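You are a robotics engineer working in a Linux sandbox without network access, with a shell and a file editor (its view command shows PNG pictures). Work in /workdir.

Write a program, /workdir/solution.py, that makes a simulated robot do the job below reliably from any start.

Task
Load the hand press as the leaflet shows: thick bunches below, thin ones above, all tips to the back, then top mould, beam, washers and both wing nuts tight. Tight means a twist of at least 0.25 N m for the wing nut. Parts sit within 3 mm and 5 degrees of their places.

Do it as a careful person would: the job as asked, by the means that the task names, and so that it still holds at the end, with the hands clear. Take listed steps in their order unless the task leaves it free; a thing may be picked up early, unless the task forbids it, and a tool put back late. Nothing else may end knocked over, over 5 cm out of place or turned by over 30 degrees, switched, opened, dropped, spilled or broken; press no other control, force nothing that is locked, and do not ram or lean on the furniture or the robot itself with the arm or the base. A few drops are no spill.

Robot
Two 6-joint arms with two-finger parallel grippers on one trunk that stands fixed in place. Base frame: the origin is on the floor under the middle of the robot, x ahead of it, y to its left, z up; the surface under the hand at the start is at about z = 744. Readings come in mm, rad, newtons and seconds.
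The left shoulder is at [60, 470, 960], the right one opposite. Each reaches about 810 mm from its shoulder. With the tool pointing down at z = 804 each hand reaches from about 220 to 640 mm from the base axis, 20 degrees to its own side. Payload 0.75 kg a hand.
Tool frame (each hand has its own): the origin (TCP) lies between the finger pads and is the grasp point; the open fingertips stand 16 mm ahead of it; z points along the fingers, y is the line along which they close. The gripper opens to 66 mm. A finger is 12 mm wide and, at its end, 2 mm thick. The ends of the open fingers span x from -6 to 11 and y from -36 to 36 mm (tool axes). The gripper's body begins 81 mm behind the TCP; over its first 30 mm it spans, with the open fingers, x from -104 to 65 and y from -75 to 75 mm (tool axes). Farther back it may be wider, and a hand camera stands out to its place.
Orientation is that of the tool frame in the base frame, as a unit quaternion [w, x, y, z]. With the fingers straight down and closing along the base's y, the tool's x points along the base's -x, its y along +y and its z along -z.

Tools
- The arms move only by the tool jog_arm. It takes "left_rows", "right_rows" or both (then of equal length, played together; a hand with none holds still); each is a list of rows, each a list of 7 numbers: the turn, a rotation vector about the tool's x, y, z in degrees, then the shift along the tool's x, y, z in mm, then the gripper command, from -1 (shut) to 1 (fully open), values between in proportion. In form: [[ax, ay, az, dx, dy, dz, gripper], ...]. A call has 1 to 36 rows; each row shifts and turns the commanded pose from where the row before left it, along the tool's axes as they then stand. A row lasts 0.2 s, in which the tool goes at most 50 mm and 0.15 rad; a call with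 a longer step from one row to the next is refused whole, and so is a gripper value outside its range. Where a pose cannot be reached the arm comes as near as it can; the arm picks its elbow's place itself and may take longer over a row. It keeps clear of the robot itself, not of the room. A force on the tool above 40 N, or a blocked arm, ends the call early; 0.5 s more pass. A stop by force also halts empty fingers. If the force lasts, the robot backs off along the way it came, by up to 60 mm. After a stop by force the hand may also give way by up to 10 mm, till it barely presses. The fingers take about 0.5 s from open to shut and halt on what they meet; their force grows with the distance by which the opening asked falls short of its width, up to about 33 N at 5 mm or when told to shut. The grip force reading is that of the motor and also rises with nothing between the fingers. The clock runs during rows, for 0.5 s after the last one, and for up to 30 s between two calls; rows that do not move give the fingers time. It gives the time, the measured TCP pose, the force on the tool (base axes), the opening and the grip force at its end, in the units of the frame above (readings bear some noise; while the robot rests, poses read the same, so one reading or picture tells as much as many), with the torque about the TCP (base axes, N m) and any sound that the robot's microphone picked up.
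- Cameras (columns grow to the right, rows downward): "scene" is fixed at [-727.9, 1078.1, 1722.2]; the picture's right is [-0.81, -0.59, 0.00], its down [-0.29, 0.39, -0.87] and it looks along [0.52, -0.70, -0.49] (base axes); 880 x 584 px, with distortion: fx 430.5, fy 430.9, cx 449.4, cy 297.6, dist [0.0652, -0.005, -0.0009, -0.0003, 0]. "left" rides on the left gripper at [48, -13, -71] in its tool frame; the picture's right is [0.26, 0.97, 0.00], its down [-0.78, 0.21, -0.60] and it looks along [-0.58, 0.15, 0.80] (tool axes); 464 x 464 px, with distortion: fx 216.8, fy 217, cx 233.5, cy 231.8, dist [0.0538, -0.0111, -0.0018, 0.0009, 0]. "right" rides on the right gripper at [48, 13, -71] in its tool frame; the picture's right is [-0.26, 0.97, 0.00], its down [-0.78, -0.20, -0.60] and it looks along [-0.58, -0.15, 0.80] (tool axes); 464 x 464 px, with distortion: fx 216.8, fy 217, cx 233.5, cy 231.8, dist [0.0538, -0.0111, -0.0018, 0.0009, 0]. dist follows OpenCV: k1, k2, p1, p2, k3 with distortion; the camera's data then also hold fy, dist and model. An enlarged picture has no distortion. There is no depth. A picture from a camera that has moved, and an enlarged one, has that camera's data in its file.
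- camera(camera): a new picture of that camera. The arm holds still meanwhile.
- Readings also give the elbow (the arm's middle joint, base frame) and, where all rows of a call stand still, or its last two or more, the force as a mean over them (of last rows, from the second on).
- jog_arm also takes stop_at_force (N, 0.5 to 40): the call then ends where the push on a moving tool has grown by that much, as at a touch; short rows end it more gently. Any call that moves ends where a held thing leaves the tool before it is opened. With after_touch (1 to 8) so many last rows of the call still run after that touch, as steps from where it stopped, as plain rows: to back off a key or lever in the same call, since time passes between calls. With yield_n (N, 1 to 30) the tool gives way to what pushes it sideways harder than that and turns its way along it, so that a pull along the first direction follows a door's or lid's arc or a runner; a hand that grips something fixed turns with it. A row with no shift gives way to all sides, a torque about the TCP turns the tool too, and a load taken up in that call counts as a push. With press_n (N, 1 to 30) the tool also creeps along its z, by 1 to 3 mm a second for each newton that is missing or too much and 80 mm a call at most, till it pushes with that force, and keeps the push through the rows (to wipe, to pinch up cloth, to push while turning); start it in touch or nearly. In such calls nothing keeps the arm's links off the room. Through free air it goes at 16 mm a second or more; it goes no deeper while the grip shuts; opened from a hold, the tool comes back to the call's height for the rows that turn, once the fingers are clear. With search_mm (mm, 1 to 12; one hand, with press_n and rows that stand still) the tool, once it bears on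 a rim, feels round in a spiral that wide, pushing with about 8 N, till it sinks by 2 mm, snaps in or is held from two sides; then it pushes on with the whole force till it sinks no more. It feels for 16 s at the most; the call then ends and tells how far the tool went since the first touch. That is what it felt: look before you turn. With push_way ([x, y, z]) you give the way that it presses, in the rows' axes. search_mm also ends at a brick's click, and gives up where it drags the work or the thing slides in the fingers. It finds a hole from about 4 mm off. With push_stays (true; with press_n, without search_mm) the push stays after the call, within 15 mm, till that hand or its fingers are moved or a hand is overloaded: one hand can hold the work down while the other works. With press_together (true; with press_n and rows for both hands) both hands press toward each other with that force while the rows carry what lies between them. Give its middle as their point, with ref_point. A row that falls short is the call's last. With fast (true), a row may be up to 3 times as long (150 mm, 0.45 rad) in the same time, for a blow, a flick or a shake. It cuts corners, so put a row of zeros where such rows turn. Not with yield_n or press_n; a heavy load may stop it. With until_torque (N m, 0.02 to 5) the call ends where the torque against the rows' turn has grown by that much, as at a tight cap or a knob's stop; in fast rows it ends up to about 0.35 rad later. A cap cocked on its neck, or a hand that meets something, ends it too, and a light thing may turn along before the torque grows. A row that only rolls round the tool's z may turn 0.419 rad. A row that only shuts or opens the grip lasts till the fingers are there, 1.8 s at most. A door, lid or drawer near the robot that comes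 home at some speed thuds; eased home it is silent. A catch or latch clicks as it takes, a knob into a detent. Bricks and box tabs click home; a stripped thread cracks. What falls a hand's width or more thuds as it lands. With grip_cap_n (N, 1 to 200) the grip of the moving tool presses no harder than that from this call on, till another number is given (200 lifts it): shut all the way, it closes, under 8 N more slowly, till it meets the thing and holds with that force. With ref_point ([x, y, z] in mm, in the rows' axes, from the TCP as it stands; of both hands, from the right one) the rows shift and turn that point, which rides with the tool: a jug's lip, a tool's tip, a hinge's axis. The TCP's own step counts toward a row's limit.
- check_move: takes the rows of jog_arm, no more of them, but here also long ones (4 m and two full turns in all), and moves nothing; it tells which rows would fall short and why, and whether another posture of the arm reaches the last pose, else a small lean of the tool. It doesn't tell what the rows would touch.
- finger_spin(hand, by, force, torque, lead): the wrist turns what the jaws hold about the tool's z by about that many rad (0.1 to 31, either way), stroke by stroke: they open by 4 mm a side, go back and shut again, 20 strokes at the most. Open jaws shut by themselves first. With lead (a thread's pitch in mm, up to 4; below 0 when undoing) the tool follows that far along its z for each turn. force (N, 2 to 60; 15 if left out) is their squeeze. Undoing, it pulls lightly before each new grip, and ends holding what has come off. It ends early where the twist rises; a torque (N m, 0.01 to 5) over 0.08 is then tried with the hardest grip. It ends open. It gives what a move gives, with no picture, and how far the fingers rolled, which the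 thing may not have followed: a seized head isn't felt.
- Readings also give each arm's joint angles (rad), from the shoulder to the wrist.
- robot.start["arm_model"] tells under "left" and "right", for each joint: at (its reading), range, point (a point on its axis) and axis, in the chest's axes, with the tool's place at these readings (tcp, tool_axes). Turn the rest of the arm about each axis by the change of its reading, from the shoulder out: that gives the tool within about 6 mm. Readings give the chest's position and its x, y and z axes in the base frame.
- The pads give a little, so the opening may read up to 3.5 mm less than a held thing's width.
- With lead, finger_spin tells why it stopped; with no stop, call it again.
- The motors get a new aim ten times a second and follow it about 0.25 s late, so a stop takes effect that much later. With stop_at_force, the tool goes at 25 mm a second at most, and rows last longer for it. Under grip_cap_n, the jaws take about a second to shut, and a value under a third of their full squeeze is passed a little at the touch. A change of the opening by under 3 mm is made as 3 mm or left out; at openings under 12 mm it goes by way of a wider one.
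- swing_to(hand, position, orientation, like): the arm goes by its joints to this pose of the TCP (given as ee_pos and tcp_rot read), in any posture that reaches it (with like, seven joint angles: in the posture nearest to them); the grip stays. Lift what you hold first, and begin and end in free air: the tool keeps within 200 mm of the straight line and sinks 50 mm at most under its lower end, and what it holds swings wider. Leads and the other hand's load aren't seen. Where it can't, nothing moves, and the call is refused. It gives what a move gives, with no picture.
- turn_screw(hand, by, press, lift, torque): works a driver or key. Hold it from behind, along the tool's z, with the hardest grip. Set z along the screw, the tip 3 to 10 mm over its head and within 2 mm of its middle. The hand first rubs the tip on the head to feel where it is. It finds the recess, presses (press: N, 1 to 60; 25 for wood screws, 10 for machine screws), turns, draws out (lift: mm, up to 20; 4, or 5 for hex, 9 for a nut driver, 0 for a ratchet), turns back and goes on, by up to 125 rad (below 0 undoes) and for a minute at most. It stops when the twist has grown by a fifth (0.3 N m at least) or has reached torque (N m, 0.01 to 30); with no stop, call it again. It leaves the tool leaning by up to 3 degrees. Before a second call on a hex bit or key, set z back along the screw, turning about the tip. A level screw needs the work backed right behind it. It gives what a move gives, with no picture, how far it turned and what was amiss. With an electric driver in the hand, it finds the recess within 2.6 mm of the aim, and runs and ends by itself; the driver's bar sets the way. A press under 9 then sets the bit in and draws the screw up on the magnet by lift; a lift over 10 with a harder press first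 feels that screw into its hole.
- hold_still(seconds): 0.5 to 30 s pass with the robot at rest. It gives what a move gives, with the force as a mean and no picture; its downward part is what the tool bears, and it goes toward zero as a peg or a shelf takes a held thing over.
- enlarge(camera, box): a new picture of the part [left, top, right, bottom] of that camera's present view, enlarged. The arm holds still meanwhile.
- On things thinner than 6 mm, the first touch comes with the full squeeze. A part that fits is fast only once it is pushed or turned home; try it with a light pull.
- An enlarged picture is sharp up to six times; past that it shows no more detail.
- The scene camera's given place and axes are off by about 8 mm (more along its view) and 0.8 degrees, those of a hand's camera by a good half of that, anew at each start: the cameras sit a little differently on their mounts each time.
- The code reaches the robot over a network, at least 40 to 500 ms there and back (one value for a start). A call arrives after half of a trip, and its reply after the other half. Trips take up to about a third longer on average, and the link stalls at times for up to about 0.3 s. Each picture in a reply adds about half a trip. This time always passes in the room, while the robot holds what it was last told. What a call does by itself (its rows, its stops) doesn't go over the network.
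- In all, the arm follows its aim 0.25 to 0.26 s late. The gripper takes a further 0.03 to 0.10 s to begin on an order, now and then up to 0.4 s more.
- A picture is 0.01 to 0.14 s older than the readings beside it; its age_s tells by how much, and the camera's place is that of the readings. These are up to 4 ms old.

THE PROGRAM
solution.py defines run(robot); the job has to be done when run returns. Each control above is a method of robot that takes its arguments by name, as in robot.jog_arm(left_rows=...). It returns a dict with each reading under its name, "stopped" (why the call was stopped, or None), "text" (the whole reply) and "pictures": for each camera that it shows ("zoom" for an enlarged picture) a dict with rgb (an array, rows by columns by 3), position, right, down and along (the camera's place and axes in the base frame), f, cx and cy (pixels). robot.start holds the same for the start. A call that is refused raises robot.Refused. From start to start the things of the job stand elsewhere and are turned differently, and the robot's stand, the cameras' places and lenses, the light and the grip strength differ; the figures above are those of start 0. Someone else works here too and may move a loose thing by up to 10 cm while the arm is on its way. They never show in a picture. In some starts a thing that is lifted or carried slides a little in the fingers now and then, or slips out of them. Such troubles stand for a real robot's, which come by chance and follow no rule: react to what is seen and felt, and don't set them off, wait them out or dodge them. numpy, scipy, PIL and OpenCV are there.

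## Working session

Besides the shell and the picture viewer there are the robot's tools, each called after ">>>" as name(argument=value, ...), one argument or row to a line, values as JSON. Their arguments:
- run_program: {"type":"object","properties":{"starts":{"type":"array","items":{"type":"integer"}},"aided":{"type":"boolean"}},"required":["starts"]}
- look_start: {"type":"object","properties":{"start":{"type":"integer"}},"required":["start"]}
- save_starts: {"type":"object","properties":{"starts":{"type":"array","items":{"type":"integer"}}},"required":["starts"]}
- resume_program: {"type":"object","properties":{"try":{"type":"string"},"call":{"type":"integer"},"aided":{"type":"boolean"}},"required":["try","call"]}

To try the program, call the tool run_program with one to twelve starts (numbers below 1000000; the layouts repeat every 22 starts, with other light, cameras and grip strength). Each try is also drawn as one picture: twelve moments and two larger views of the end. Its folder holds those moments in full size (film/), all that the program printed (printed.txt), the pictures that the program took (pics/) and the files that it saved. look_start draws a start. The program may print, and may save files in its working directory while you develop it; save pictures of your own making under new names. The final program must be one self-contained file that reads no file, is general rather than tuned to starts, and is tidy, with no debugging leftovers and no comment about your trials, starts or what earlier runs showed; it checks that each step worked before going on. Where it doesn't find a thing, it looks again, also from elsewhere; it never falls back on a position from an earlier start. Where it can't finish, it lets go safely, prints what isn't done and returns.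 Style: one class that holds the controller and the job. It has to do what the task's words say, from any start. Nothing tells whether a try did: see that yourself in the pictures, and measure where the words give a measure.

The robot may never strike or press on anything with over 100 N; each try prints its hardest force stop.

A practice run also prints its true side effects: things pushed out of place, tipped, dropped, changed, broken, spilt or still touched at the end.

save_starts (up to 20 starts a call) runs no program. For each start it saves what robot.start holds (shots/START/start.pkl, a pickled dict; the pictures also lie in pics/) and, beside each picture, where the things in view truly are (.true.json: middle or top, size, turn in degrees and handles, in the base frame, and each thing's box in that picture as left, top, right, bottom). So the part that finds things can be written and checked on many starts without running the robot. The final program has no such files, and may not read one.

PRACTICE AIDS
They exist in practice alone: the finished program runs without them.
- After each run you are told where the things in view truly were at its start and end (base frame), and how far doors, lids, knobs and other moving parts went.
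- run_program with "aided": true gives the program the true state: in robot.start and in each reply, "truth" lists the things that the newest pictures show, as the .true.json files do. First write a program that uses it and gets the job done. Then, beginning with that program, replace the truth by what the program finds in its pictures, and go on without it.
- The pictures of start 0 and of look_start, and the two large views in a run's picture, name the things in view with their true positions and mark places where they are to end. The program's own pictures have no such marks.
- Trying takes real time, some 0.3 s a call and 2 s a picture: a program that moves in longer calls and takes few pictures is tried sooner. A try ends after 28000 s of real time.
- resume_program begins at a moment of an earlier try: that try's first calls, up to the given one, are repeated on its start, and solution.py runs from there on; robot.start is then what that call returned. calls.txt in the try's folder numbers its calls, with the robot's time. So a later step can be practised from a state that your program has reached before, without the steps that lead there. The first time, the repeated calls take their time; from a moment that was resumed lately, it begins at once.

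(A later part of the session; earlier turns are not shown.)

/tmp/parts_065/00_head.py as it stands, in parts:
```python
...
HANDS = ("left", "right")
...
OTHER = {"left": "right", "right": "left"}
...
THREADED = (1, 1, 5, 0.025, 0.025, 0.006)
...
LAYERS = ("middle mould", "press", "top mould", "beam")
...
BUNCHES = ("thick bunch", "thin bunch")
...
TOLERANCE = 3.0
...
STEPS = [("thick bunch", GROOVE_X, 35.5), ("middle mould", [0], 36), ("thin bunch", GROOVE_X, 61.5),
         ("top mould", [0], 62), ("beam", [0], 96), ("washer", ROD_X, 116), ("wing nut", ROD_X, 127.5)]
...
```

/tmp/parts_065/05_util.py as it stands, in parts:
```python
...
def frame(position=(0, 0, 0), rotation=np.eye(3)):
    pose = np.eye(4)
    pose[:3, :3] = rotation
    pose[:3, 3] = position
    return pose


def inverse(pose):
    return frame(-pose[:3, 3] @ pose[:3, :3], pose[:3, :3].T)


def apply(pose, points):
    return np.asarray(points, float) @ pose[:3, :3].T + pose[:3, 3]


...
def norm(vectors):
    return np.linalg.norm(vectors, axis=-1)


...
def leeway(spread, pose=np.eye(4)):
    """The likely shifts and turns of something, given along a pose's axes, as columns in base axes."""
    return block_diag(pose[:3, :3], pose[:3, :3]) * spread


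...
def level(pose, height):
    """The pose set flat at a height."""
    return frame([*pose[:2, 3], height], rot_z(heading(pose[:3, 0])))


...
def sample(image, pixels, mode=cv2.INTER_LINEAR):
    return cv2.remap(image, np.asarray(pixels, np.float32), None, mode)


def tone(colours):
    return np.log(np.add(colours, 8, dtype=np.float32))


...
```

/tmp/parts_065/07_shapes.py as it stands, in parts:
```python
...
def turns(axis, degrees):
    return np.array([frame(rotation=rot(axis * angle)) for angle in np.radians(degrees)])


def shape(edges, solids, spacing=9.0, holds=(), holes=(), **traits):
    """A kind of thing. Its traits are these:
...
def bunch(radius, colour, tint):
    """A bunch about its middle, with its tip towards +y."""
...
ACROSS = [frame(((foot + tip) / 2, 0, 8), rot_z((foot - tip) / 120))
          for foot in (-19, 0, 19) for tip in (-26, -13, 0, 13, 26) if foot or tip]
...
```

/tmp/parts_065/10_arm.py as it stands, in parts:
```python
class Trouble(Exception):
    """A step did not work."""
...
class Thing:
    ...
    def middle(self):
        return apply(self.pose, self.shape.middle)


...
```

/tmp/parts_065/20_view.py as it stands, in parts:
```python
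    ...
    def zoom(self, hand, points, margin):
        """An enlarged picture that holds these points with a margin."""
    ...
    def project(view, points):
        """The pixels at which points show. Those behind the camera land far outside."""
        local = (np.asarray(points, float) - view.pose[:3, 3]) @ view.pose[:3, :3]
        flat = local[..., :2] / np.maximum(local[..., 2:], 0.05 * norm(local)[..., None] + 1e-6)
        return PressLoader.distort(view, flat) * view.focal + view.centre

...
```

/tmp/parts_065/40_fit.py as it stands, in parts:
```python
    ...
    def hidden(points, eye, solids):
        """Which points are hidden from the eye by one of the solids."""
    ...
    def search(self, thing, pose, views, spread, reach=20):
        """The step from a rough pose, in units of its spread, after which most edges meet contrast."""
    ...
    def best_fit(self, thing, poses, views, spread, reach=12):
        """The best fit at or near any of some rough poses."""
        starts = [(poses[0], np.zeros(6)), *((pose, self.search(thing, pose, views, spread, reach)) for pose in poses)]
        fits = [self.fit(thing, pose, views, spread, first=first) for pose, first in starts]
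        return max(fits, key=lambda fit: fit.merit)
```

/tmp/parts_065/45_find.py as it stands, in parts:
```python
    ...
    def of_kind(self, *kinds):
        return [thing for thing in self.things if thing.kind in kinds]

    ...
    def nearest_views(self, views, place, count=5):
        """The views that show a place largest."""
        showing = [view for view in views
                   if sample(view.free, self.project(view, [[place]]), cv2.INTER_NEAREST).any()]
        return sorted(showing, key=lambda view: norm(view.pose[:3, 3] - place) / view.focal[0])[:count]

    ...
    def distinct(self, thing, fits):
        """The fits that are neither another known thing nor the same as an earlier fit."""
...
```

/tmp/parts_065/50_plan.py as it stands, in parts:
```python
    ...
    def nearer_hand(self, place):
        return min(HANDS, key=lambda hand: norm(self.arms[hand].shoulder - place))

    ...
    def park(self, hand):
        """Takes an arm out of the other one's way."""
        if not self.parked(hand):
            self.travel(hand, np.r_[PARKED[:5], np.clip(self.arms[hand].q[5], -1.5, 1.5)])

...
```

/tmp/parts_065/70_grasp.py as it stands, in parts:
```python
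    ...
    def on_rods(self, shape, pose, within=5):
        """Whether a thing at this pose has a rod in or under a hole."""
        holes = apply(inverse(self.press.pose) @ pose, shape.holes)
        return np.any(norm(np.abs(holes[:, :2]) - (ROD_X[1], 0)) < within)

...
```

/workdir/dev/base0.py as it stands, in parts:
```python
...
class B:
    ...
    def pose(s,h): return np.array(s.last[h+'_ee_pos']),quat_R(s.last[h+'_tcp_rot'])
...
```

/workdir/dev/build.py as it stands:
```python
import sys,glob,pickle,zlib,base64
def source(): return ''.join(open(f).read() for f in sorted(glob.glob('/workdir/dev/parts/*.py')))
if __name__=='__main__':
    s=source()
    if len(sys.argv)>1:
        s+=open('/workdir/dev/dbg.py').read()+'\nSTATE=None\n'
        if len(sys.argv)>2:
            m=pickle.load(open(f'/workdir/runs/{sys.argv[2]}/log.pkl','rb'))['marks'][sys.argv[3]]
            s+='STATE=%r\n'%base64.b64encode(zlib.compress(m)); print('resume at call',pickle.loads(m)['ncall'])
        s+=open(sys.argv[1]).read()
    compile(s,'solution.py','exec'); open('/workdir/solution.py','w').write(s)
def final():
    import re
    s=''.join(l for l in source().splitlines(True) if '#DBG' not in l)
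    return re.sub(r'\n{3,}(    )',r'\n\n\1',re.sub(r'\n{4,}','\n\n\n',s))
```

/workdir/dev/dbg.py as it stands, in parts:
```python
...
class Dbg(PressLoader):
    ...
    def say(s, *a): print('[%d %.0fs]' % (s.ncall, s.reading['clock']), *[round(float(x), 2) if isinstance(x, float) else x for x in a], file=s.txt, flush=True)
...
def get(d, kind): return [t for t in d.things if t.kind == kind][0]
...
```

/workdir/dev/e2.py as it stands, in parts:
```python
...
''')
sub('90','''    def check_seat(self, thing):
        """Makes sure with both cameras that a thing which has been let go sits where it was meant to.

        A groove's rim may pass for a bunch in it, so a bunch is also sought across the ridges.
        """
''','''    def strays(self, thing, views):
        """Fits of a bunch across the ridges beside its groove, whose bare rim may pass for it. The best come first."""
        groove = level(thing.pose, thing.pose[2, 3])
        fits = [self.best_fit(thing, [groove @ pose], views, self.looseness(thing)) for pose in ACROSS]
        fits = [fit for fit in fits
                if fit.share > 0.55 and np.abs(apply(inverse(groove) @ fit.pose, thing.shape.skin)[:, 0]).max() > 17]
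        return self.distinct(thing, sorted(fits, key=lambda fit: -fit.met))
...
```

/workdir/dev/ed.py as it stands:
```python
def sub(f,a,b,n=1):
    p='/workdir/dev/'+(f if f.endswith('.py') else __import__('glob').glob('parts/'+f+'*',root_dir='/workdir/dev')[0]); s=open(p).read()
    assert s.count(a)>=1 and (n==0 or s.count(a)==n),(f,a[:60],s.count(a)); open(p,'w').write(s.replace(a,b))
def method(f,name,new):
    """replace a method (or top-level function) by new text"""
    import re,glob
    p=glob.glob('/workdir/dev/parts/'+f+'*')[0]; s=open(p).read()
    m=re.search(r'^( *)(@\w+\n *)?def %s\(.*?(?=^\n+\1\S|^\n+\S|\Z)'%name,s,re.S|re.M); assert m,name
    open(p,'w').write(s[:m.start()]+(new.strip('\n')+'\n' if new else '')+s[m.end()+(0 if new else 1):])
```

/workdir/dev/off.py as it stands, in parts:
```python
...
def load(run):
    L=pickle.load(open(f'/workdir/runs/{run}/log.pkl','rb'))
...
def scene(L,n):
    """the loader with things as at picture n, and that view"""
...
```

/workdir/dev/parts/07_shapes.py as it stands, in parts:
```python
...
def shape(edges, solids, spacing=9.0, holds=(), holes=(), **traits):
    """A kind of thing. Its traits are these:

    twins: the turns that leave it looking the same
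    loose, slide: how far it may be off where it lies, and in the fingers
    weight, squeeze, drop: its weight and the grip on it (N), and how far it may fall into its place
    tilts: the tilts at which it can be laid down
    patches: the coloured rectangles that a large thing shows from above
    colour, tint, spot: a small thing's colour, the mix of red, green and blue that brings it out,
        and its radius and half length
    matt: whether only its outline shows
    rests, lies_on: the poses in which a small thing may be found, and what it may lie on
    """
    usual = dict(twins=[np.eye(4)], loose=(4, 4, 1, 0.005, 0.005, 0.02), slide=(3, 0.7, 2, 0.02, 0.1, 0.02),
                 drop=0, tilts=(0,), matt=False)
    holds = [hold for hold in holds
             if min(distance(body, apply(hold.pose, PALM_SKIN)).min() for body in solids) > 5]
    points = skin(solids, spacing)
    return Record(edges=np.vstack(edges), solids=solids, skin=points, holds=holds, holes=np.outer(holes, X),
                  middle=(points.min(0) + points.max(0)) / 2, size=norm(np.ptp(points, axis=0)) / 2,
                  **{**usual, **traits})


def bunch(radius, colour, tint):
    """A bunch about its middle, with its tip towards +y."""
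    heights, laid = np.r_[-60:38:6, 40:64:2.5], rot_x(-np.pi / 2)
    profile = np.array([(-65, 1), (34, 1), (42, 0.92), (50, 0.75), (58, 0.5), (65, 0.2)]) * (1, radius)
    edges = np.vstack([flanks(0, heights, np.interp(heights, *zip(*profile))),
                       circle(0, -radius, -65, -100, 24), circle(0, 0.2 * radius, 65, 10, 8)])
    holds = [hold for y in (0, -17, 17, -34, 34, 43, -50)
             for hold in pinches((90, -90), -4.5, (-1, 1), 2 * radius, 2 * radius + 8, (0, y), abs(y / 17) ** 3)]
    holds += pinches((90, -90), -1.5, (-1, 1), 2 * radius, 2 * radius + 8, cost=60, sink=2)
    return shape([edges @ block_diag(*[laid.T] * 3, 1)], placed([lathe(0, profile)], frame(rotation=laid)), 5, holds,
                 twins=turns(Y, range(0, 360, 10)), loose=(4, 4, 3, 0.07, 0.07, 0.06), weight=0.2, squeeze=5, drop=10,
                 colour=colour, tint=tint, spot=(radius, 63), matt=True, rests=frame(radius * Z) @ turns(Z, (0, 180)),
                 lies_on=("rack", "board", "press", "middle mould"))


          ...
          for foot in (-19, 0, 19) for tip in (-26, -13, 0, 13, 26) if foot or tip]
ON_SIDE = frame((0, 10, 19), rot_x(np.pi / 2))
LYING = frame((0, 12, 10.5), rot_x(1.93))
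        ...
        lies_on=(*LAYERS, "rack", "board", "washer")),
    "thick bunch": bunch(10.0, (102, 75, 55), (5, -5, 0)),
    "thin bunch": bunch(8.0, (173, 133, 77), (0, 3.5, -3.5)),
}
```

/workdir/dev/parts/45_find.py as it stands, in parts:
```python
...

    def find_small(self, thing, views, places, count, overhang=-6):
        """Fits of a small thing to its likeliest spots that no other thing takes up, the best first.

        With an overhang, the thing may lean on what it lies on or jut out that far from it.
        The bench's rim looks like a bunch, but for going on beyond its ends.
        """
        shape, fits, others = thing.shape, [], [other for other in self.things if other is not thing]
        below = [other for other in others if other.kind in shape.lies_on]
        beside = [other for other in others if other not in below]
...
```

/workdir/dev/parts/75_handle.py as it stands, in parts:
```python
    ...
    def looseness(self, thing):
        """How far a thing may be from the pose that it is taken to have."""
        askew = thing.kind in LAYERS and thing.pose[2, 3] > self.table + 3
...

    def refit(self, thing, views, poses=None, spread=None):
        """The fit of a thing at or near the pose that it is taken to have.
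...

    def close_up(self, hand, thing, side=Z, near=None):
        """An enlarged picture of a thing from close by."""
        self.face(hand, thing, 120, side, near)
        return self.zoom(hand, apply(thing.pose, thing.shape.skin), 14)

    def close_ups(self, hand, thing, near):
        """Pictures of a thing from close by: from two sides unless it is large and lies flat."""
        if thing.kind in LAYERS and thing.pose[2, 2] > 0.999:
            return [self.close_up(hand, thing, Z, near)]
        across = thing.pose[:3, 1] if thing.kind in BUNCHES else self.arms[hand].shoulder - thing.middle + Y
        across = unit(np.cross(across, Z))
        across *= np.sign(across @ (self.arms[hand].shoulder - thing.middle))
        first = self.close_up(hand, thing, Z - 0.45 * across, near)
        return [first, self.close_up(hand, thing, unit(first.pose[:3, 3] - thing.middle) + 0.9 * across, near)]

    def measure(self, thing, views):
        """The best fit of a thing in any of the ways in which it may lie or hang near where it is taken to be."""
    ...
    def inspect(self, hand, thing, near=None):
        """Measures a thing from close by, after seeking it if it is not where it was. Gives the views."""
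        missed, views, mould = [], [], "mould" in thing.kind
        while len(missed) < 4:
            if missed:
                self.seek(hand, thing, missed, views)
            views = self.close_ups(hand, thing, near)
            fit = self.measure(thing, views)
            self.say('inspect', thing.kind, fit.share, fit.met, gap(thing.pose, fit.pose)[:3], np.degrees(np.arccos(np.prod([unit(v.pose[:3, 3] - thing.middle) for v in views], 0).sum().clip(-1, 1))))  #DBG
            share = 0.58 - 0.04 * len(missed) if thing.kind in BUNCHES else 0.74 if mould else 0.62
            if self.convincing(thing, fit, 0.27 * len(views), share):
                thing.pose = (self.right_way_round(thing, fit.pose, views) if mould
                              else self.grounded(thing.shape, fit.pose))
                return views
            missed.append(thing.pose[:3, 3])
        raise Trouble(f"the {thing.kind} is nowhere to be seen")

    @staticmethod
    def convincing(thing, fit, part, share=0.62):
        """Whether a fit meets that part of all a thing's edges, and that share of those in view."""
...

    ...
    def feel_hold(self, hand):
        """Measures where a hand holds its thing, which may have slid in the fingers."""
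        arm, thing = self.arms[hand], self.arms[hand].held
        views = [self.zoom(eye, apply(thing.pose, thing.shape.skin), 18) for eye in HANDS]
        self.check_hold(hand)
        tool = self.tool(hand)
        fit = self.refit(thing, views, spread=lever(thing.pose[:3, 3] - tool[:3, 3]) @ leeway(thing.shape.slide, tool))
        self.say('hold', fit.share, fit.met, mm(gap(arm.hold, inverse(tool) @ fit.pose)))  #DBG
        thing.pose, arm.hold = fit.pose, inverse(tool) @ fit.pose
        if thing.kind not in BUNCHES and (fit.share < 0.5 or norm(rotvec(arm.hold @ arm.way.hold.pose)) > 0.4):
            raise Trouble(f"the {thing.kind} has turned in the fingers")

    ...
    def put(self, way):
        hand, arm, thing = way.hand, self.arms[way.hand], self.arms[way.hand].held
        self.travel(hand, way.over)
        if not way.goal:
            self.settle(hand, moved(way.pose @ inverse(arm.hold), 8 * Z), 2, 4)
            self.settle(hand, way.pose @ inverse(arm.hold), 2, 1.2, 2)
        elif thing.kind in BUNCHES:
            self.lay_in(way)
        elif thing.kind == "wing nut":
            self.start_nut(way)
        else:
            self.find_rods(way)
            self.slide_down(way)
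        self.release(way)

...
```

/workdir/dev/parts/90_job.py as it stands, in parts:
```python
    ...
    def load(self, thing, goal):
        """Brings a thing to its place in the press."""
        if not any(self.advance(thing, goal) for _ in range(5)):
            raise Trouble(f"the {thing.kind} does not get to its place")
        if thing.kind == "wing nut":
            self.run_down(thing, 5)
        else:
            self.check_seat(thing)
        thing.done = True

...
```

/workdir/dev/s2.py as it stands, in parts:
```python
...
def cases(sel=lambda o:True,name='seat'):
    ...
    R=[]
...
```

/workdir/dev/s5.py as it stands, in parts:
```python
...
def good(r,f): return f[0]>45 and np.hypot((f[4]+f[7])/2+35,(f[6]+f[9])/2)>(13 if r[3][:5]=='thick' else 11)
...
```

```bash
cd /workdir/dev; cat s9.py s10.py s11.py t17.py; cat off.py; grep -n "class Thing" -A16 parts/*
```

```text
from s2 import *
T={'thin bunch':[],'thick bunch':[]}
for o,d,th,V in cases(name='insp'):
    ims=[]
    for v in V:
        d.anchor(v)
        P=apply(o['goal'],grid((-52,-80),(52,80),1.0,0)); im=sample(v.rgb,d.project(v,P))[::-1,:,::-1].copy(); ims.append(im)
    im=np.hstack(ims); cv2.putText(im,f"{o['run'][9:]}:{o['n']}",(2,12),0,.42,(255,0,0),1); T[th.kind].append(im)
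I=T['thin bunch']+T['thick bunch']
while len(I)%9: I.append(0*I[0])
cv2.imwrite('/tmp/a.png',np.vstack([np.hstack(I[k:k+9]) for k in range(0,len(I),9)]))
from s2 import *
def feats(d,th,pose,V):
    out=[]
    for v in V:
        P=apply(pose,np.array([[(x,y,0) for y in np.arange(-54,51,3.0)[:32+3]] for x in (-17,-3,0,3,17)]))
        px=d.project(v,P); free=sample(v.free,px,cv2.INTER_NEAREST)>0
        free&=~d.hidden(P.reshape(-1,3),v.pose[:3,3],v.blockers).reshape(free.shape)
        out.append((tone(sample(cv2.blur(v.rgb,(5,5)),px)),free))
    return out
R=[]
for name in ('insp','seat'):
  for o,d,th,V in cases(name=name):
    for v in V: d.anchor(v)
    goal=o.get('goal',level(th.pose,th.pose[2,3])); x=apply(inverse(d.press.pose),goal[:3,3])[0]
    askew=o['run'].endswith('83') and (o['run'][:3]!='061' or o['n']==488)
    R.append((name,o['run'],o['n'],th.kind,'askew' if askew else 'full',feats(d,th,goal,V)))
    if x<80: R.append((name,o['run'],o['n'],th.kind,'empty',feats(d,th,goal@frame(35*X),V)))
    if x>-80 and not askew: R.append((name,o['run'],o['n'],th.kind,'ridge',feats(d,th,goal@frame((-17.5,0,9)),V)))
pickle.dump(R,open('/tmp/cover.pkl','wb'))
import pickle,numpy as np,warnings; warnings.simplefilter('ignore')
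np.set_printoptions(precision=2,suppress=True,linewidth=220)
R=pickle.load(open('/tmp/cover.pkl','rb'))
for kind in ('thin bunch','thick bunch'):
    D={c:np.vstack([(T[1:4].mean(0)-T[4])[F.all(0)] for r in R if r[0]=='insp' and r[3]==kind and r[4]==c for T,F in r[5][:1]]) for c in ('full','empty')}
    m={c:np.median(D[c],0) for c in D}
    def cov(x):
        x=x-np.median(x,0)
        for _ in range(4): C=np.cov(x.T); x=x[np.sum(x@np.linalg.inv(C)*x,1)<12]
        return C
    w=np.linalg.solve(cov(D['full'])+cov(D['empty']),m['full']-m['empty']); w/=w@m['full']; print(kind,m,w,w@m['empty'])
    for w in (w,np.array([-1,2,-1.]),np.array([-2.5,3.3,-1.]),np.array([0,-1,0.])):
        w=w/(w@m['full']); print('  w',w)
        def cover(f):
            S=[]
            for T,F in f:
                t=np.where(F,T@w,np.nan); s=t[1:4].mean(0)-np.nanmedian(t[[0,4]])
                S.append(np.nanmedian(s.reshape(5,-1),1))
            return np.nanmin(np.nanmax(S,0))
        for name in ('insp','seat'):
            print('    ',name,*[f"{c} {np.nanpercentile([cover(r[5]) for r in R if r[0]==name and r[3]==kind and r[4]==c] or [9],[0,1,50,99,100])}" for c in ('full','empty','askew','ridge')])
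LAST=14
def job(s):
    goal=s.press.pose@frame((GROOVE_X[2],0,61.5))
    th=min(s.of_kind('thin bunch'),key=lambda t:norm(t.pose[:3,3]-goal[:3,3])); th.done=False
    try: s.check_seat(th); print('NOT DETECTED')
    except Trouble as t: print('DETECTED',t); s.insist(s.load,th,goal)
def run(robot): session(robot,job)
"""offline helpers: from off import *"""
import os; os.environ['OPENBLAS_NUM_THREADS']='1'
import build, sys, glob, json, types
open('/tmp/sol_%d.py'%os.getpid(),'w').write(build.source()); exec(compile(build.source(),'/tmp/sol_%d.py'%os.getpid(),'exec'))
import pickle, time
from plot import *
np.set_printoptions(precision=2,suppress=True,linewidth=200)
def load(run):
    L=pickle.load(open(f'/workdir/runs/{run}/log.pkl','rb'))
    L['views']=[Record(**dict({'blockers':[],**v},rgb=cv2.imdecode(v['rgb'],1))) for v in L['views']]; return L
def fresh(start): return PressLoader(Record(start=start))
def restore(L,name):
    d=PressLoader.__new__(PressLoader); d.__dict__.update(pickle.loads(L['marks'][name])); unpack(d); return d
S12=[0,1,2,3,4,5,6,8,11,12,14,17]
S20=list(range(20))
def survey(s): return load(('006' if s in S12 else '017')+f'_start{s}')
def cal(s):
    L=survey(s); d=fresh(L['start']); V,D=pickle.load(open(f'/tmp/cal{s}.pkl','rb')); d.__dict__.update(D); unpack(d)
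    for h in HANDS: d.arms[h].limits=fresh(L['start']).arms[h].limits
    for t in d.of_kind(*SMALL): t.pose=d.grounded(t.shape,t.pose)
    return d,[d.prepare(v) for v in V],L

def overlay(d,v,items,scale=1.0):
    im=cv2.resize(v.rgb[...,::-1],None,fx=scale,fy=scale,interpolation=cv2.INTER_CUBIC if scale>1 else cv2.INTER_AREA)
    for th,pose in items:
        _,U,N=d.shown_edges(v,th,pose)
        for u in U: cv2.circle(im,tuple(np.round(((u+.5)*scale-.5)*8).astype(int)),6,(255,255,0),-1,cv2.LINE_AA,3)
    return im
def mm(g): return (g * np.repeat([1, 1000], 3)).round(1)
PressLoader.say=lambda s,*a:None
def show(T): return np.r_[T[:3,3],np.degrees(heading(T[:3,0])),T[:2,2]*1000]

def pack(D):
    T = D['things']; ix = lambda v: ('#', T.index(v)) if isinstance(v, Thing) else v
    D = {k: ix(v) for k, v in D.items()}; D['things'] = [{k: ix(v) for k, v in vars(t).items() if k not in ('shape', 'screens')} for t in T]
    D['arms'] = {h: Record(**{k: ix(v) for k, v in vars(a).items()}) for h, a in D['arms'].items()}; return D
def unpack(s):
    s.mishaps=[]
    T = [Thing(t['kind'], t['pose']) for t in s.things]
    for t, u in zip(T, s.things): t.__dict__.update(u)
    s.things = T
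    for o in [s, *T, *s.arms.values()]:
        for k, v in list(vars(o).items()):
            if isinstance(v, tuple) and len(v) == 2 and isinstance(v[0], str) and v[0] == '#': setattr(o, k, T[v[1]])
def truth(d,L):
    """true things, shifted into our frame by the big parts"""
    T=L['start']['truth']; names={'middle mould':'middle mould','top mould':'top mould','beam':'press beam'}
    A=np.array([[t for t in T if t['name']==names[th.kind]][0]['centre'][:2] for th in d.things if th.kind in names]); B=np.array([th.pose[:2,3] for th in d.things if th.kind in names])
    return [dict(t,centre=np.array(t['centre'])+np.r_[(B-A).mean(0),0]) for t in T]
def scene(L,n):
    """the loader with things as at picture n, and that view"""
    d=restore(L,list(L['marks'])[0]); v=[v for v in L['views'] if v.n==n][0]; v=Record(**vars(v)); d.prepare(v)
    for t,(k,p) in zip(d.things,v.things):
        t.pose=p; t.done=k=='press' or (k in LAYERS and d.on_rods(t.shape,p) and abs(p[2,3]-d.table-[z for kk,_,z in STEPS if kk==k][0])<.01)
    e=[e for e in L['log'] if e['n']==n][0]; d.reading=e['r']
    for h in HANDS: d.arms[h].q=e['q'][h]
    return d,v
parts/10_arm.py:10:class Thing:
parts/10_arm.py-11-    """Something on the table. `screens` are the solids that may hide it from a camera."""
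parts/10_arm.py-12-
parts/10_arm.py-13-    def __init__(self, kind, pose):
parts/10_arm.py-14-        self.kind, self.shape, self.pose = kind, SHAPES[kind], pose
parts/10_arm.py-15-        self.screens, self.matt, self.done = [], self.shape.matt, False
parts/10_arm.py-16-
parts/10_arm.py-17-    @property
parts/10_arm.py-18-    def middle(self):
parts/10_arm.py-19-        return apply(self.pose, self.shape.middle)
parts/10_arm.py-20-
parts/10_arm.py-21-
parts/10_arm.py-22-class PressLoader:
parts/10_arm.py-23-    """The controller for both arms and the job of loading the press."""
parts/10_arm.py-24-
parts/10_arm.py-25-    def __init__(self, robot):
parts/10_arm.py-26-        self.robot = robot
```

```bash
cd /workdir/dev; cat ed.py | head -30; grep -n "def level" -A5 parts/05*; grep -n "def face" -A32 parts/*.py | cut -d- -f3- | head -50; grep -n "def park" -A14 parts/*.py | cut -d- -f3-; grep -n "def nearer_hand" -A4 parts/*.py; grep -n "mishaps" parts/*.py
```

```text
def sub(f,a,b,n=1):
    p='/workdir/dev/'+(f if f.endswith('.py') else __import__('glob').glob('parts/'+f+'*',root_dir='/workdir/dev')[0]); s=open(p).read()
    assert s.count(a)>=1 and (n==0 or s.count(a)==n),(f,a[:60],s.count(a)); open(p,'w').write(s.replace(a,b))
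def method(f,name,new):
    """replace a method (or top-level function) by new text"""
    import re,glob
    p=glob.glob('/workdir/dev/parts/'+f+'*')[0]; s=open(p).read()
    m=re.search(r'^( *)(@\w+\n *)?def %s\(.*?(?=^\n+\1\S|^\n+\S|\Z)'%name,s,re.S|re.M); assert m,name
    open(p,'w').write(s[:m.start()]+(new.strip('\n')+'\n' if new else '')+s[m.end()+(0 if new else 1):])
88:def level(pose, height):
89-    """The pose set flat at a height."""
90-    return frame([*pose[:2, 3], height], rot_z(heading(pose[:3, 0])))
91-
92-
93-def slanted(tools, angle):
parts/50_plan.py:169:    def face(self, hand, thing, range_, side=Z, near=None):
        """Turns a hand's camera on a thing, with a free line of sight and as nearly from the given side as it can."""
        arm, obstacles, fars = self.arms[hand], self.surroundings(hand), np.array([1, 1.25, 1.6, 2.1])
        poses = np.vstack([frame(thing.middle) @ LOOKS @ frame((0.24 * far - 48, 0, 71 - far))
                           for far in (range_ + thing.shape.size) * fars])
        q, eyes = self.solve_all(hand, poses, 1), (poses @ self.mount(hand))[:, :3, 3]
        costs = (5 * norm(unit(eyes - thing.middle) - unit(side)) + 3 * np.repeat(fars, len(LOOKS))
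                 + self.ill_fated(poses) / 4 + 0.3 * self.strain(hand, q)
                 + 0.3 * np.abs(q - (arm.q if near is None else near)).sum(1))
        top = apply(thing.pose, thing.shape.skin[::1 + len(thing.shape.skin) // 30])
        top[:, 2] = top[:, 2].max()
        screens, best, least = [PLATFORM, *self.obstacles([thing])], None, np.inf
        for k in np.argsort(costs):
            if not costs[k] < least:
                break
            room = self.arm_room(hand, q[k], OPEN, obstacles)
            cost = costs[k] + max(30 - room, 0) / 3 + 20 * max(self.hidden(top, eyes[k], screens).mean() - 0.15, 0)
            if room > 12 and cost < least:
                best, least = q[k], cost
        if best is None:
            raise Trouble(f"no hand can look at the {thing.kind}")
        self.approach(hand, best)
parts/50_plan.py:161:    def parked(self, hand):
        return np.abs(self.arms[hand].q - PARKED)[:5].max() < 0.1

parts/50_plan.py:164:    def park(self, hand):
        """Takes an arm out of the other one's way."""
        if not self.parked(hand):
            self.travel(hand, np.r_[PARKED[:5], np.clip(self.arms[hand].q[5], -1.5, 1.5)])

    def face(self, hand, thing, range_, side=Z, near=None):
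        """Turns a hand's camera on a thing, with a free line of sight and as nearly from the given side as it can."""
        arm, obstacles, fars = self.arms[hand], self.surroundings(hand), np.array([1, 1.25, 1.6, 2.1])
        poses = np.vstack([frame(thing.middle) @ LOOKS @ frame((0.24 * far - 48, 0, 71 - far))
                           for far in (range_ + thing.shape.size) * fars])
        q, eyes = self.solve_all(hand, poses, 1), (poses @ self.mount(hand))[:, :3, 3]
        costs = (5 * norm(unit(eyes - thing.middle) - unit(side)) + 3 * np.repeat(fars, len(LOOKS))
                 + self.ill_fated(poses) / 4 + 0.3 * self.strain(hand, q)
                 + 0.3 * np.abs(q - (arm.q if near is None else near)).sum(1))
        top = apply(thing.pose, thing.shape.skin[::1 + len(thing.shape.skin) // 30])
parts/50_plan.py:158:    def nearer_hand(self, place):
parts/50_plan.py-159-        return min(HANDS, key=lambda hand: norm(self.arms[hand].shoulder - place))
parts/50_plan.py-160-
parts/50_plan.py-161-    def parked(self, hand):
parts/50_plan.py-162-        return np.abs(self.arms[hand].q - PARKED)[:5].max() < 0.1
parts/10_arm.py:45:        self.things, self.mishaps = [], []
parts/50_plan.py:142:            self.mishaps.append(self.tool_at(hand, goal))
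parts/70_grasp.py:13:        return sum(12 * np.exp(-np.sum(((tools - tool) * (2, 2, 2, 1 / 70)) ** 2, (-2, -1))) for tool in self.mishaps)
parts/90_job.py:106:        self.mishaps = []
parts/90_job.py:114:                self.mishaps += [self.tool(hand) for hand in HANDS]
```

```bash
cd /workdir/dev; cat > e3.py <<'EOF'
from ed import *
sub('07','def bunch(radius, colour, tint):','def bunch(radius, colour, tint, hue):')
sub('07','''colour=colour, tint=tint, spot=(radius, 63), matt=True, rests=frame(radius * Z) @ turns(Z, (0, 180)),
                 lies_on=("rack", "board", "press", "middle mould"))''','''colour=colour, tint=tint, hue=hue, spot=(radius, 63), matt=True,
                 rests=frame(radius * Z) @ turns(Z, (0, 180)), lies_on=("rack", "board", "press", "middle mould"))''')
sub('07','(5, -5, 0)),','(5, -5, 0), (6, -12, 6)),')
sub('07','(0, 3.5, -3.5)),','(0, 3.5, -3.5), (-7, 14, -7)),')
sub('07','''    matt: whether''','''    hue: the mix that tells a bunch from its mould
    matt: whether''')
sub('45','''    def find_small(self''','''    def fills(self, thing, groove, views):
        """Whether views show a bunch's hue all along a groove, against that of the ridges on both sides."""
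        points = apply(level(groove, groove[2, 3]), [[(x, y, 0) for y in range(-54, 51, 3)] for x in (-3, 0, 3, -17, 17)])
        stretches = []
        for view in views:
            pixels = self.project(view, points)
            unseen = self.hidden(np.vstack(points), view.pose[:3, 3], view.blockers).reshape(len(points), -1)
            hues = np.ma.array(tone(sample(cv2.blur(view.rgb, (5, 5)), pixels)) @ thing.shape.hue,
                               mask=unseen | (sample(view.free, pixels, cv2.INTER_NEAREST) == 0))
            stretches.append(np.ma.median((hues[:3].mean(0) - np.ma.median(hues[3:])).reshape(5, -1), 1).filled(0))
        self.say('fills', np.max(stretches, 0).min()); self.cover = np.max(stretches, 0).min()  #DBG
        return np.max(stretches, 0).min() > 0.37

    def find_small(self''')
EOF
python3 e3.py; grep -n "def apply" -A3 parts/05*
cat > s12.py <<'EOF'
from s2 import *
for o,d,th,V in cases(name='insp'):
    goal=o['goal']; p0=th.pose
    def miss(f): m=apply(f.pose,th.shape.skin)-apply(goal,th.shape.skin); return '%5.1f %5.1f'%(m[:,2].max(),norm(m.mean(0)[:2]))
    m=d.measure(th,V); d.fills(th,m.pose,V); cm=d.cover
    th.pose=goal; f=d.refit(th,V); d.fills(th,goal,V)
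    print(o['run'],o['n'],th.kind[:5],'cover %.2f'%d.cover,'refit %.2f %3d'%(f.share,f.met),miss(f),'| measure %.2f %3d'%(m.share,m.met),miss(m),'%.2f'%cm,'REV' if m.pose[:3,1]@goal[:3,1]<0 else '',d.convincing(th,m,.54,.58))
EOF
./py s12.py
```

```text
37:def apply(pose, points):
38-    return np.asarray(points, float) @ pose[:3, :3].T + pose[:3, 3]
39-
40-
046_start23 200 thick cover 1.11 refit 0.86  69   0.8   0.6 | measure 0.90  72   3.7   0.7 1.12  True
046_start23 221 thick cover 1.24 refit 0.93  62   0.9   0.2 | measure 0.95  63   1.6   0.2 1.24  True
046_start24 578 thin  cover 1.11 refit 0.88  89   8.4   1.7 | measure 0.90  91   6.8   1.0 1.10  True
046_start27 546 thin  cover 0.76 refit 0.92  93   8.5   1.1 | measure 0.88  85  12.5   1.1 0.68  True
046_start27 570 thin  cover 0.91 refit 1.04  96   3.0   0.4 | measure 0.90  82   3.2   0.3 0.91  True
046_start29 256 thick cover 1.13 refit 0.77  88  11.0   1.5 | measure 0.76  88  16.2   1.7 1.05  True
046_start31 380 thin  cover 1.23 refit 0.98  91   3.0   0.5 | measure 1.03  95   3.0   0.5 1.21  True
046_start35 505 thin  cover 1.06 refit 0.85  85   8.2   0.5 | measure 0.89  94  12.3   0.3 1.06  True
049_start22 83 thick cover 0.93 refit 0.70  61   4.3   0.7 | measure 0.66  58   5.2   0.8 0.93  True
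049_start22 101 thick cover 1.00 refit 0.89  72   0.8   0.2 | measure 0.13  15  21.4  23.4 -0.06 REV False
049_start22 108 thick cover 1.00 refit 0.91  70   0.7   0.5 | measure 0.92  71   0.8   0.5 0.95  True
049_start30 248 thick cover 0.98 refit 0.79  74   4.3   1.3 | measure 0.84  80   4.5   1.3 0.98  True
049_start30 265 thick cover 0.89 refit 0.94  61   0.9   0.5 | measure 0.83 102   2.4   2.4 0.89  True
049_start30 392 thin  cover 0.84 refit 0.81  84   8.5   0.2 | measure 0.78  80  12.3   0.3 0.83  True
049_start30 499 thin  cover 1.14 refit 0.89 101   5.3   1.8 | measure 0.91  93   5.9   4.8 1.10  True
049_start30 527 thin  cover 0.99 refit 1.06  92   2.8   0.9 | measure 1.06  89   3.7   1.0 0.96  True
049_start32 382 thin  cover 1.07 refit 1.00  85   3.6   1.0 | measure 0.99  83   4.2   1.0 1.13  True
049_start32 602 thin  cover 0.91 refit 0.89  96   8.2   0.3 | measure 0.84  92  11.0   0.3 0.91  True
049_start32 631 thin  cover 0.84 refit 0.95  93   3.3   0.8 | measure 0.90  87   3.0   0.5 0.88  True
049_start33 132 thick cover 0.97 refit 0.80  77   4.4   1.1 | measure 0.76  76   4.2   1.1 0.97  True
049_start33 159 thick cover 1.01 refit 0.94  79   0.9   0.3 | measure 0.94  78   1.1   0.4 1.02  True
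049_start42 303 thin  cover 0.87 refit 0.97  79   3.3   0.3 | measure 1.00  84   3.3   0.4 0.85  True
049_start57 176 thick cover 0.80 refit 0.84  83   4.4   1.1 | measure 0.87  86   4.5   1.2 0.77  True
049_start57 207 thick cover 0.81 refit 0.90  81   4.4   1.1 | measure 0.90  81   4.4   1.1 0.78  True
049_start57 610 thin  cover 1.09 refit 0.95  75   8.0   1.0 | measure 0.89  90  11.1   1.1 0.96  True
051_start46 579 thin  cover 0.86 refit 1.02  82   3.0   0.8 | measure 1.07  80   6.3   0.9 0.84  True
051_start49 536 thin  cover 0.89 refit 1.05  73   3.1   0.6 | measure 0.97  91   2.6   0.6 0.88  True
051_start53 111 thick cover 0.73 refit 0.89  74   0.5   0.3 | measure 0.93  74   4.0   0.2 0.73  True
051_start53 127 thick cover 0.73 refit 0.89  67   0.5   0.3 | measure 0.89  68   0.6   0.3 0.69  True
051_start53 184 thick cover 0.76 refit 0.88  73   1.0   0.3 | measure 0.89  72   4.1   0.3 0.74  True
051_start53 200 thick cover 0.79 refit 0.92  76   0.7   0.4 | measure 0.93  78   1.1   0.4 0.74  True
051_start53 421 thin  cover 1.29 refit 1.03  86   3.3   2.3 | measure 1.01  84   4.1   2.3 1.27  True
051_start63 83 thick cover 0.98 refit 0.89  71   1.2   0.2 | measure 0.91  71   2.9   0.2 0.96  True
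051_start63 350 thin  cover 1.02 refit 0.96  70   0.7   0.5 | measure 0.97  70   2.2   0.5 1.03  True
051_start63 367 thin  cover 1.04 refit 1.00  79   3.3   1.8 | measure 1.02  82   3.6   1.8 1.02  True
052_start50 85 thick cover 0.95 refit 0.88  71   1.0   0.3 | measure 0.88  71   1.1   0.3 0.96  True
052_start50 538 thin  cover 1.04 refit 0.90  84   0.6   1.0 | measure 0.91  87   3.8   1.0 1.06  True
052_start50 593 thin  cover 0.87 refit 0.91  73   0.9   1.7 | measure 0.88  76   3.4   2.9 0.89  True
052_start50 611 thin  cover 0.95 refit 0.93  67   1.3   1.4 | measure 1.02  98   2.6   0.8 0.97  True
052_start52 84 thick cover 1.27 refit 0.86  67   1.1   0.9 | measure 0.85  66   1.2   0.9 1.19  True
052_start52 139 thick cover 1.25 refit 0.67  79  10.7   1.0 | measure 0.67  78  16.1   1.2 1.25  True
052_start52 218 thick cover 1.21 refit 0.81  81   4.4   1.8 | measure 0.75  77   4.6   1.8 1.22  True
052_start52 251 thick cover 1.20 refit 0.55  56  11.0   2.5 | measure 0.67  70  11.8   6.4 1.18  True
052_start52 305 thick cover 1.13 refit 0.77  85   1.0   0.9 | measure 0.78  87   1.2   0.9 1.15  True
052_start52 333 thick cover 1.18 refit 0.71  82   3.9   1.5 | measure 0.73  83   5.0   1.8 1.17  True
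052_start52 538 thin  cover 0.85 refit 1.04  58   0.5   0.8 | measure 1.06  57   1.9   0.4 0.84  True
052_start54 324 thin  cover 1.04 refit 0.98  73   0.6   0.9 | measure 1.02  77   0.7   1.1 1.02  True
052_start55 388 thin  cover 1.10 refit 1.08  78   0.6   0.5 | measure 1.06  76   0.7   0.5 1.13  True
052_start60 299 thin  cover 1.10 refit 1.05  72   0.7   1.3 | measure 1.06  74   4.7   1.2 1.10  True
052_start60 460 thin  cover 0.77 refit 0.98  89   3.1   0.5 | measure 0.95  86   3.9   0.6 0.81  True
052_start61 437 thin  cover 1.02 refit 0.89  80   3.1   1.6 | measure 0.94  86   6.3   1.7 0.98  True
052_start61 542 thin  cover 1.06 refit 1.02  93   1.0   1.0 | measure 0.92  75   1.5   1.5 1.05  True
052_start62 483 thin  cover 0.85 refit 1.04  51   0.4   1.4 | measure 1.05  61   0.5   1.5 0.83  True
052_start62 499 thin  cover 0.88 refit 1.01  59   0.6   1.6 | measure 0.86  72   1.1   0.9 0.91  True
052_start64 424 thin  cover 1.18 refit 1.00  76   0.9   1.4 | measure 1.02  77   1.0   1.5 1.22  True
056_start68 487 thin  cover 1.20 refit 1.00  82   3.1   0.8 | measure 1.00  83   3.3   0.7 1.17  True
056_start70 412 thin  cover 1.12 refit 1.01  89   3.1   0.2 | measure 1.00  87   4.1   0.2 1.14  True
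056_start70 532 thin  cover 1.00 refit 1.00  91   3.2   0.3 | measure 0.99  91   3.2   0.2 0.99  True
056_start70 609 thin  cover 1.07 refit 1.00  91   2.9   0.5 | measure 0.99  89   3.1   0.5 1.07  True
056_start73 364 thin  cover 1.24 refit 0.98  82   3.7   0.4 | measure 0.98  83   5.7   0.3 1.26  True
056_start75 294 thin  cover 1.15 refit 1.02  93   3.4   0.5 | measure 0.90  80   6.7   0.5 1.16  True
056_start75 309 thin  cover 1.14 refit 1.08  77   0.8   0.1 | measure 1.08  77   0.9   0.1 1.15  True
056_start76 574 thin  cover 0.89 refit 0.93  82   0.5   1.1 | measure 0.92  80   3.1   1.3 0.96  True
056_start79 534 thin  cover 1.07 refit 0.92  98   8.4   1.4 | measure 0.93  98  11.4   1.4 1.04  True
061_start80 550 thin  cover 1.02 refit 1.05  71   3.1   0.8 | measure 1.04  69   3.0   0.8 0.99  True
061_start83 84 thick cover 0.94 refit 0.90  79   4.3   0.6 | measure 0.91  81   5.3   0.6 0.93  True
061_start83 104 thick cover 0.96 refit 0.96  68   1.0   0.5 | measure -0.09   4  17.6  26.0 -0.13 REV False
061_start83 111 thick cover 0.95 refit 0.94  72   0.9   0.3 | measure 0.94  72   1.0   0.3 0.96  True
061_start86 301 thin  cover 0.48 refit 0.87  81   8.2   0.8 | measure 0.89  81   8.2   1.1 0.45  True
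061_start86 317 thin  cover 0.77 refit 0.90  90   8.6   1.9 | measure 0.90  92   9.3   1.8 0.81  True
061_start86 374 thin  cover 0.56 refit 0.92  83   3.3   1.1 | measure 0.98  90   5.2   1.1 0.55  True
061_start88 513 thin  cover 1.06 refit 1.04  74   0.6   0.9 | measure 1.06  74   0.6   0.9 1.05  True
061_start88 669 thin  cover 0.96 refit 0.85  82   3.8   1.1 | measure 0.84  81   6.5   0.7 0.99  True
061_start91 287 thick cover 0.88 refit 0.86  67   1.8   1.2 | measure 0.86  71   2.0   0.9 0.85  True
062_start83 496 thin  cover -0.06 refit 0.53  24  -1.1   1.2 | measure 0.69  40   0.4   1.6 0.12  False
062_start83 502 thin  cover -0.05 refit 0.82  46   0.1   1.5 | measure 0.83  93   8.7  13.5 0.97  True
062_start83 511 thin  cover 0.01 refit 0.66  46  -0.9   1.9 | measure 0.88 103   8.6  13.4 0.93  True
062_start83 520 thin  cover 0.01 refit 0.79  43   0.0   1.6 | measure 0.87  99   8.6  13.4 0.95  True
063_start100 314 thick cover 1.02 refit 0.93  53   0.1   0.7 | measure 0.73  71   1.2   1.0 1.01  True
063_start100 333 thick cover 1.06 refit 0.71  75   1.3   0.7 | measure 0.59  55   1.6   3.1 1.05  True
063_start100 355 thick cover 1.03 refit 0.68  65   0.7   1.6 | measure 0.71  69   2.2   1.2 1.01  True
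063_start100 391 thick cover 1.04 refit 0.75  87  12.1   1.5 | measure 0.76  87  12.3   1.7 1.04  True
063_start103 567 thin  cover 0.97 refit 0.85  89   8.0   1.3 | measure 0.90  94  12.9   1.4 0.93  True
063_start92 250 thick cover 1.03 refit 0.89  79   0.9   0.5 | measure 0.88  78   1.0   0.6 1.05  True
063_start92 515 thin  cover 0.99 refit 0.84  78   1.1   1.4 | measure 0.89  83   3.6   1.4 1.03  True
063_start93 626 thin  cover 0.86 refit 0.87 104   8.2   1.4 | measure 0.87 105   8.4   1.5 0.79  True
063_start93 653 thin  cover 0.93 refit 0.98  94   3.2   0.1 | measure 1.00  96   3.2   0.0 0.96  True
063_start94 324 thick cover 0.98 refit 0.89  55   0.6   0.4 | measure 0.92  55   0.7   0.3 0.96  True
063_start95 239 thick cover 0.98 refit 0.88  91   3.7   0.8 | measure 0.89  93   8.0   1.0 0.96  True
063_start95 254 thick cover 0.96 refit 0.88  73   0.9   0.6 | measure 0.90  74   0.9   0.6 0.99  True
063_start95 275 thick cover 0.95 refit 0.90  78   0.9   0.4 | measure 0.90  77   1.0   0.5 0.94  True
063_start95 538 thin  cover 1.00 refit 0.99  90   3.1   1.1 | measure 0.98  90   3.2   1.2 1.00  True
063_start96 362 thin  cover 0.81 refit 1.03  60   0.7   0.7 | measure 0.96  59   0.6   0.6 0.80  True
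063_start97 158 thick cover 1.05 refit 0.92  73   0.8   0.3 | measure 0.91  72   0.9   0.3 1.06  True
064_start83 496 thin  cover -0.07 refit 0.79  45  -0.4   1.5 | measure 0.88 100   8.5  13.5 0.92  True
064_start83 505 thin  cover 0.01 refit 0.65  46  -1.0   1.8 | measure 0.87 101   8.6  13.3 0.95  True
064_start83 514 thin  cover -0.03 refit 0.80  44  -0.5   1.4 | measure 0.86  97   8.6  13.4 0.93  True
```

```bash
cd /workdir/dev; for r in ../runs/0{46,49,51,52,56,61,63}_*; do ./lg $(basename $r) 'SEAT thin' 2>/dev/null; done > /tmp/seatthin.txt; head -2 /tmp/seatthin.txt; python3 - <<'EOF'
import re,numpy as np
v=[float(re.search(r'thin bunch \S+ \S+ (\S+)',l).group(1)) for l in open('/tmp/seatthin.txt') if 'thin bunch' in l]
print(np.histogram(v,[-9,0.5,1,1.5,2,2.5,3,3.5,4,5,7,30]))
EOF
```

```text
[286] SEAT thin bunch 1.1 72 0.58 [0.2 -0.2 0.4 2.8 -0.3 -0.9]
[315] SEAT thin bunch 1.03 61 1.12 [0.1 -1 -0.2 20.1 -1 -5.8]
(array([131, 199, 110,  22,  16,  20,  16,  11,   4,   6,  10]), array([-9. ,  0.5,  1. ,  1.5,  2. ,  2.5,  3. ,  3.5,  4. ,  5. ,  7. ,
       30. ]))
```

```bash
cd /workdir/dev; cat > e4.py <<'EOF'
from ed import *
sub('45','''        points = apply(level(groove, groove[2, 3]), [[(x, y, 0) for y in range(-54, 51, 3)] for x in (-3, 0, 3, -17, 17)])
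        stretches = []
''','''        points, stretches = apply(level(groove, groove[2, 3]), GROOVE_LINES), []
''')
sub('07','''ON_SIDE = frame''','''GROOVE_LINES = [[(x, y, 0) for y in range(-54, 51, 3)] for x in (-3, 0, 3, -17, 17)]
ON_SIDE = frame''')
sub('45','''    def fills(self''','''    def grooves(self, thing):
        """The places for bunches of a thing's kind, in the order of loading, and how many of them are taken."""
        places = [self.press.pose @ frame((x, 0, height)) for kind, row, height in STEPS for x in row
                  if kind == thing.kind and kind in BUNCHES]
        return places, sum(other.done for other in self.of_kind(thing.kind))

    def fills(self''')
method('90','strays','''
    def stray(self, thing, views, fit):
        """The fit of a bunch across the ridges beside its groove, unless the fit that it has is about as good."""
        fits = [self.best_fit(thing, [thing.pose @ pose], views, self.looseness(thing)) for pose in ACROSS]
        fits = [other for other in fits if other.share > 0.55 and other.met > fit.met + 12]
        return [*self.distinct(thing, sorted(fits, key=lambda other: -other.met)), fit][0]

    @staticmethod
    def misplacement(thing, pose):
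        """How far a thing at a pose stands out of the place that it is taken to have, or lies beside it."""
        miss = apply(pose, thing.shape.skin) - apply(thing.pose, thing.shape.skin)
        return max(miss[:, 2].max(), norm(miss.mean(0)[:2]))

    def check_groove(self, bunch):
        """Makes sure that a bunch lies in its groove. Where the cameras leave a doubt, one looks from close by."""
        views = self.zooms(bunch, 14)
        fit = self.refit(bunch, views)
        self.say('SEAT', bunch.kind, fit.share, fit.met, self.misplacement(bunch, fit.pose))  #DBG
        if (self.convincing(bunch, fit, 0.2, 0.5) and self.misplacement(bunch, fit.pose) < TOLERANCE
                and self.fills(bunch, bunch.pose, views)):
            return
        hand = self.nearer_hand(bunch.middle)
        self.park(OTHER[hand])
        views = self.close_ups(hand, bunch)
        fit = self.refit(bunch, views)
        self.say('SEAT2', bunch.kind, fit.share, fit.met, self.misplacement(bunch, fit.pose))  #DBG
        if not self.fills(bunch, bunch.pose, views):
            fit = self.stray(bunch, views, fit)
        elif self.misplacement(bunch, fit.pose) < 1.2 * TOLERANCE:
            return
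        bunch.pose = fit.pose
        raise Trouble(f"the {bunch.kind} is not in its groove")
''')
method('90','check_seat','''
    def check_seat(self, thing):
        """Makes sure with both cameras that a thing which has been let go on the rods sits where it was meant to."""
        spread = leeway(THREADED if thing.kind in LAYERS else thing.shape.loose, thing.pose)
        fit = self.refit(thing, self.zooms(thing, 14), spread=spread)
        self.say('SEAT', thing.kind, fit.share, fit.met, self.misplacement(thing, fit.pose))  #DBG
        if not self.convincing(thing, fit, 0.2, 0.5) or self.misplacement(thing, fit.pose) > TOLERANCE:
            thing.pose = fit.pose
            raise Trouble(f"the {thing.kind} is not in its place")
        thing.pose = level(fit.pose, thing.pose[2, 3])
''')
sub('90','''        else:
            self.check_seat(thing)''','''        elif thing.kind in BUNCHES:
            self.check_groove(thing)
        else:
            self.check_seat(thing)''')
sub('75','def close_ups(self, hand, thing, near):','def close_ups(self, hand, thing, near=None):')
sub('75','''    def close_up(self''','''    def zooms(self, thing, margin):
        """Enlarged pictures of a thing from both hands as they stand."""
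        return [self.zoom(hand, apply(thing.pose, thing.shape.skin), margin) for hand in HANDS]

    def close_up(self''')
sub('75','views = [self.zoom(eye, apply(thing.pose, thing.shape.skin), 18) for eye in HANDS]','views = self.zooms(thing, 18)')
sub('75','''            share = 0.58 - 0.04 * len(missed) if thing.kind in BUNCHES else 0.74 if mould else 0.62
            if self.convincing(thing, fit, 0.27 * len(views), share):
''','''            share = 0.58 - 0.04 * len(missed) if thing.kind in BUNCHES else 0.74 if mould else 0.62
            if self.recognised(thing, fit, views, share):
''')
sub('75','''    @staticmethod
    def convincing''','''    def recognised(self, thing, fit, views, share):
        """Whether a fit is the thing itself. In a groove it may also be the bare rim, or a bunch loaded earlier."""
        grooves, taken = self.grooves(thing)
        for number, groove in enumerate(grooves):
            if np.all(np.abs(apply(inverse(groove) @ fit.pose, [-55 * Y, 55 * Y])[:, :2]) < (6, 80)):
                return number >= taken and self.convincing(thing, fit, 0.3, 0.5) and self.fills(thing, fit.pose, views)
        return self.convincing(thing, fit, 0.27 * len(views), share)

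    @staticmethod
    def convincing''')
EOF
python3 e4.py; grep -n "self.zoom(" parts/*; grep -n "check_seat" parts/*
cat > s13.py <<'EOF'
# far views over the press: does fills give false positives on free grooves?
from off import *
import random
runs=[os.path.basename(r) for r in sorted(glob.glob('/workdir/runs/063_*'))]
E={};F={}
for run in runs[int(sys.argv[1])::2][:4]:
    L=load(run)
    for v0 in L['views']:
        if v0.focal[0]>260 or not getattr(v0,'things',None): continue
        try: d,v=scene(L,v0.n)
        except Exception as e: continue
        if len(d.things)<20: continue
        kind='thin bunch' if d.middle.done else 'thick bunch'
        if any(d.on_rods(t.shape,t.pose,60) and not (t is d.middle and t.done) for t in d.of_kind('middle mould','top mould')): continue
        if not d.nearest_views([v],d.press.middle): continue
        th=d.of_kind(kind)[0]; G,_=d.grooves(th)
        for g in G:
            full=any(norm(t.pose[:3,3]-g[:3,3])<1 for t in d.of_kind(kind))
            d.fills(th,g,[v]); (F if full else E).setdefault(kind,[]).append(d.cover)
            if not full and d.cover>.3: print(run,v0.n,kind,d.cover)
for k in E: print(k,len(E[k]),np.percentile(E[k],[50,99,100]),len(F.get(k,[])),np.percentile(F.get(k,[9]),[10,30,50,90]))
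EOF
(timeout 500 ./py s13.py 0 & timeout 500 ./py s13.py 1; wait)
```

```text
parts/75_handle.py:26:        return [self.zoom(hand, apply(thing.pose, thing.shape.skin), margin) for hand in HANDS]
parts/75_handle.py:31:        return self.zoom(hand, apply(thing.pose, thing.shape.skin), 14)
parts/80_screw.py:80:        view = self.zoom(hand, apply(nut.pose, nut.shape.skin), 14)
parts/90_job.py:65:    def check_seat(self, thing):
parts/90_job.py:95:            self.check_seat(thing)
063_start101 369 thin bunch 0.430098295211792
063_start103 66 thick bunch 0.8521056175231934
063_start103 402 thin bunch 0.4266547362009685
063_start103 570 thin bunch 0.9554301897684734
063_start93 166 thick bunch 0.3232297897338867
063_start93 166 thick bunch 0.35796260833740234
063_start93 166 thick bunch 0.42088794708251953
063_start93 166 thick bunch 0.38341808319091797
063_start93 629 thin bunch 0.7388937473297119
063_start93 656 thin bunch 0.6934270858764648
063_start95 68 thick bunch 0.9041914939880371
063_start95 112 thick bunch 0.8935642242431641
063_start95 288 thick bunch 0.43963122367858887
063_start95 428 thin bunch 0.5583680868148804
thick bunch 41 [-0.2  0.9  0.9] 61 [-0.02  0.    0.    1.03]
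thin bunch 81 [-0.11  0.78  0.96] 51 [0.  0.  0.  0.6]
063_start100 318 thick bunch 1.334465503692627
063_start100 359 thick bunch 1.3065357208251953
063_start100 394 thick bunch 1.009291648864746
063_start102 220 thick bunch 0.9679470062255859
063_start102 268 thick bunch 0.9953856468200684
063_start92 114 thick bunch 0.9216952323913574
063_start92 253 thick bunch 1.0628414154052734
063_start92 450 thin bunch 0.5240256786346436
063_start94 69 thick bunch 0.9459428787231445
thick bunch 38 [-0.11  1.32  1.33] 88 [-0.05  0.    0.    0.95]
thin bunch 59 [-0.06  0.3   0.52] 43 [-0.06  0.    0.    0.65]
```

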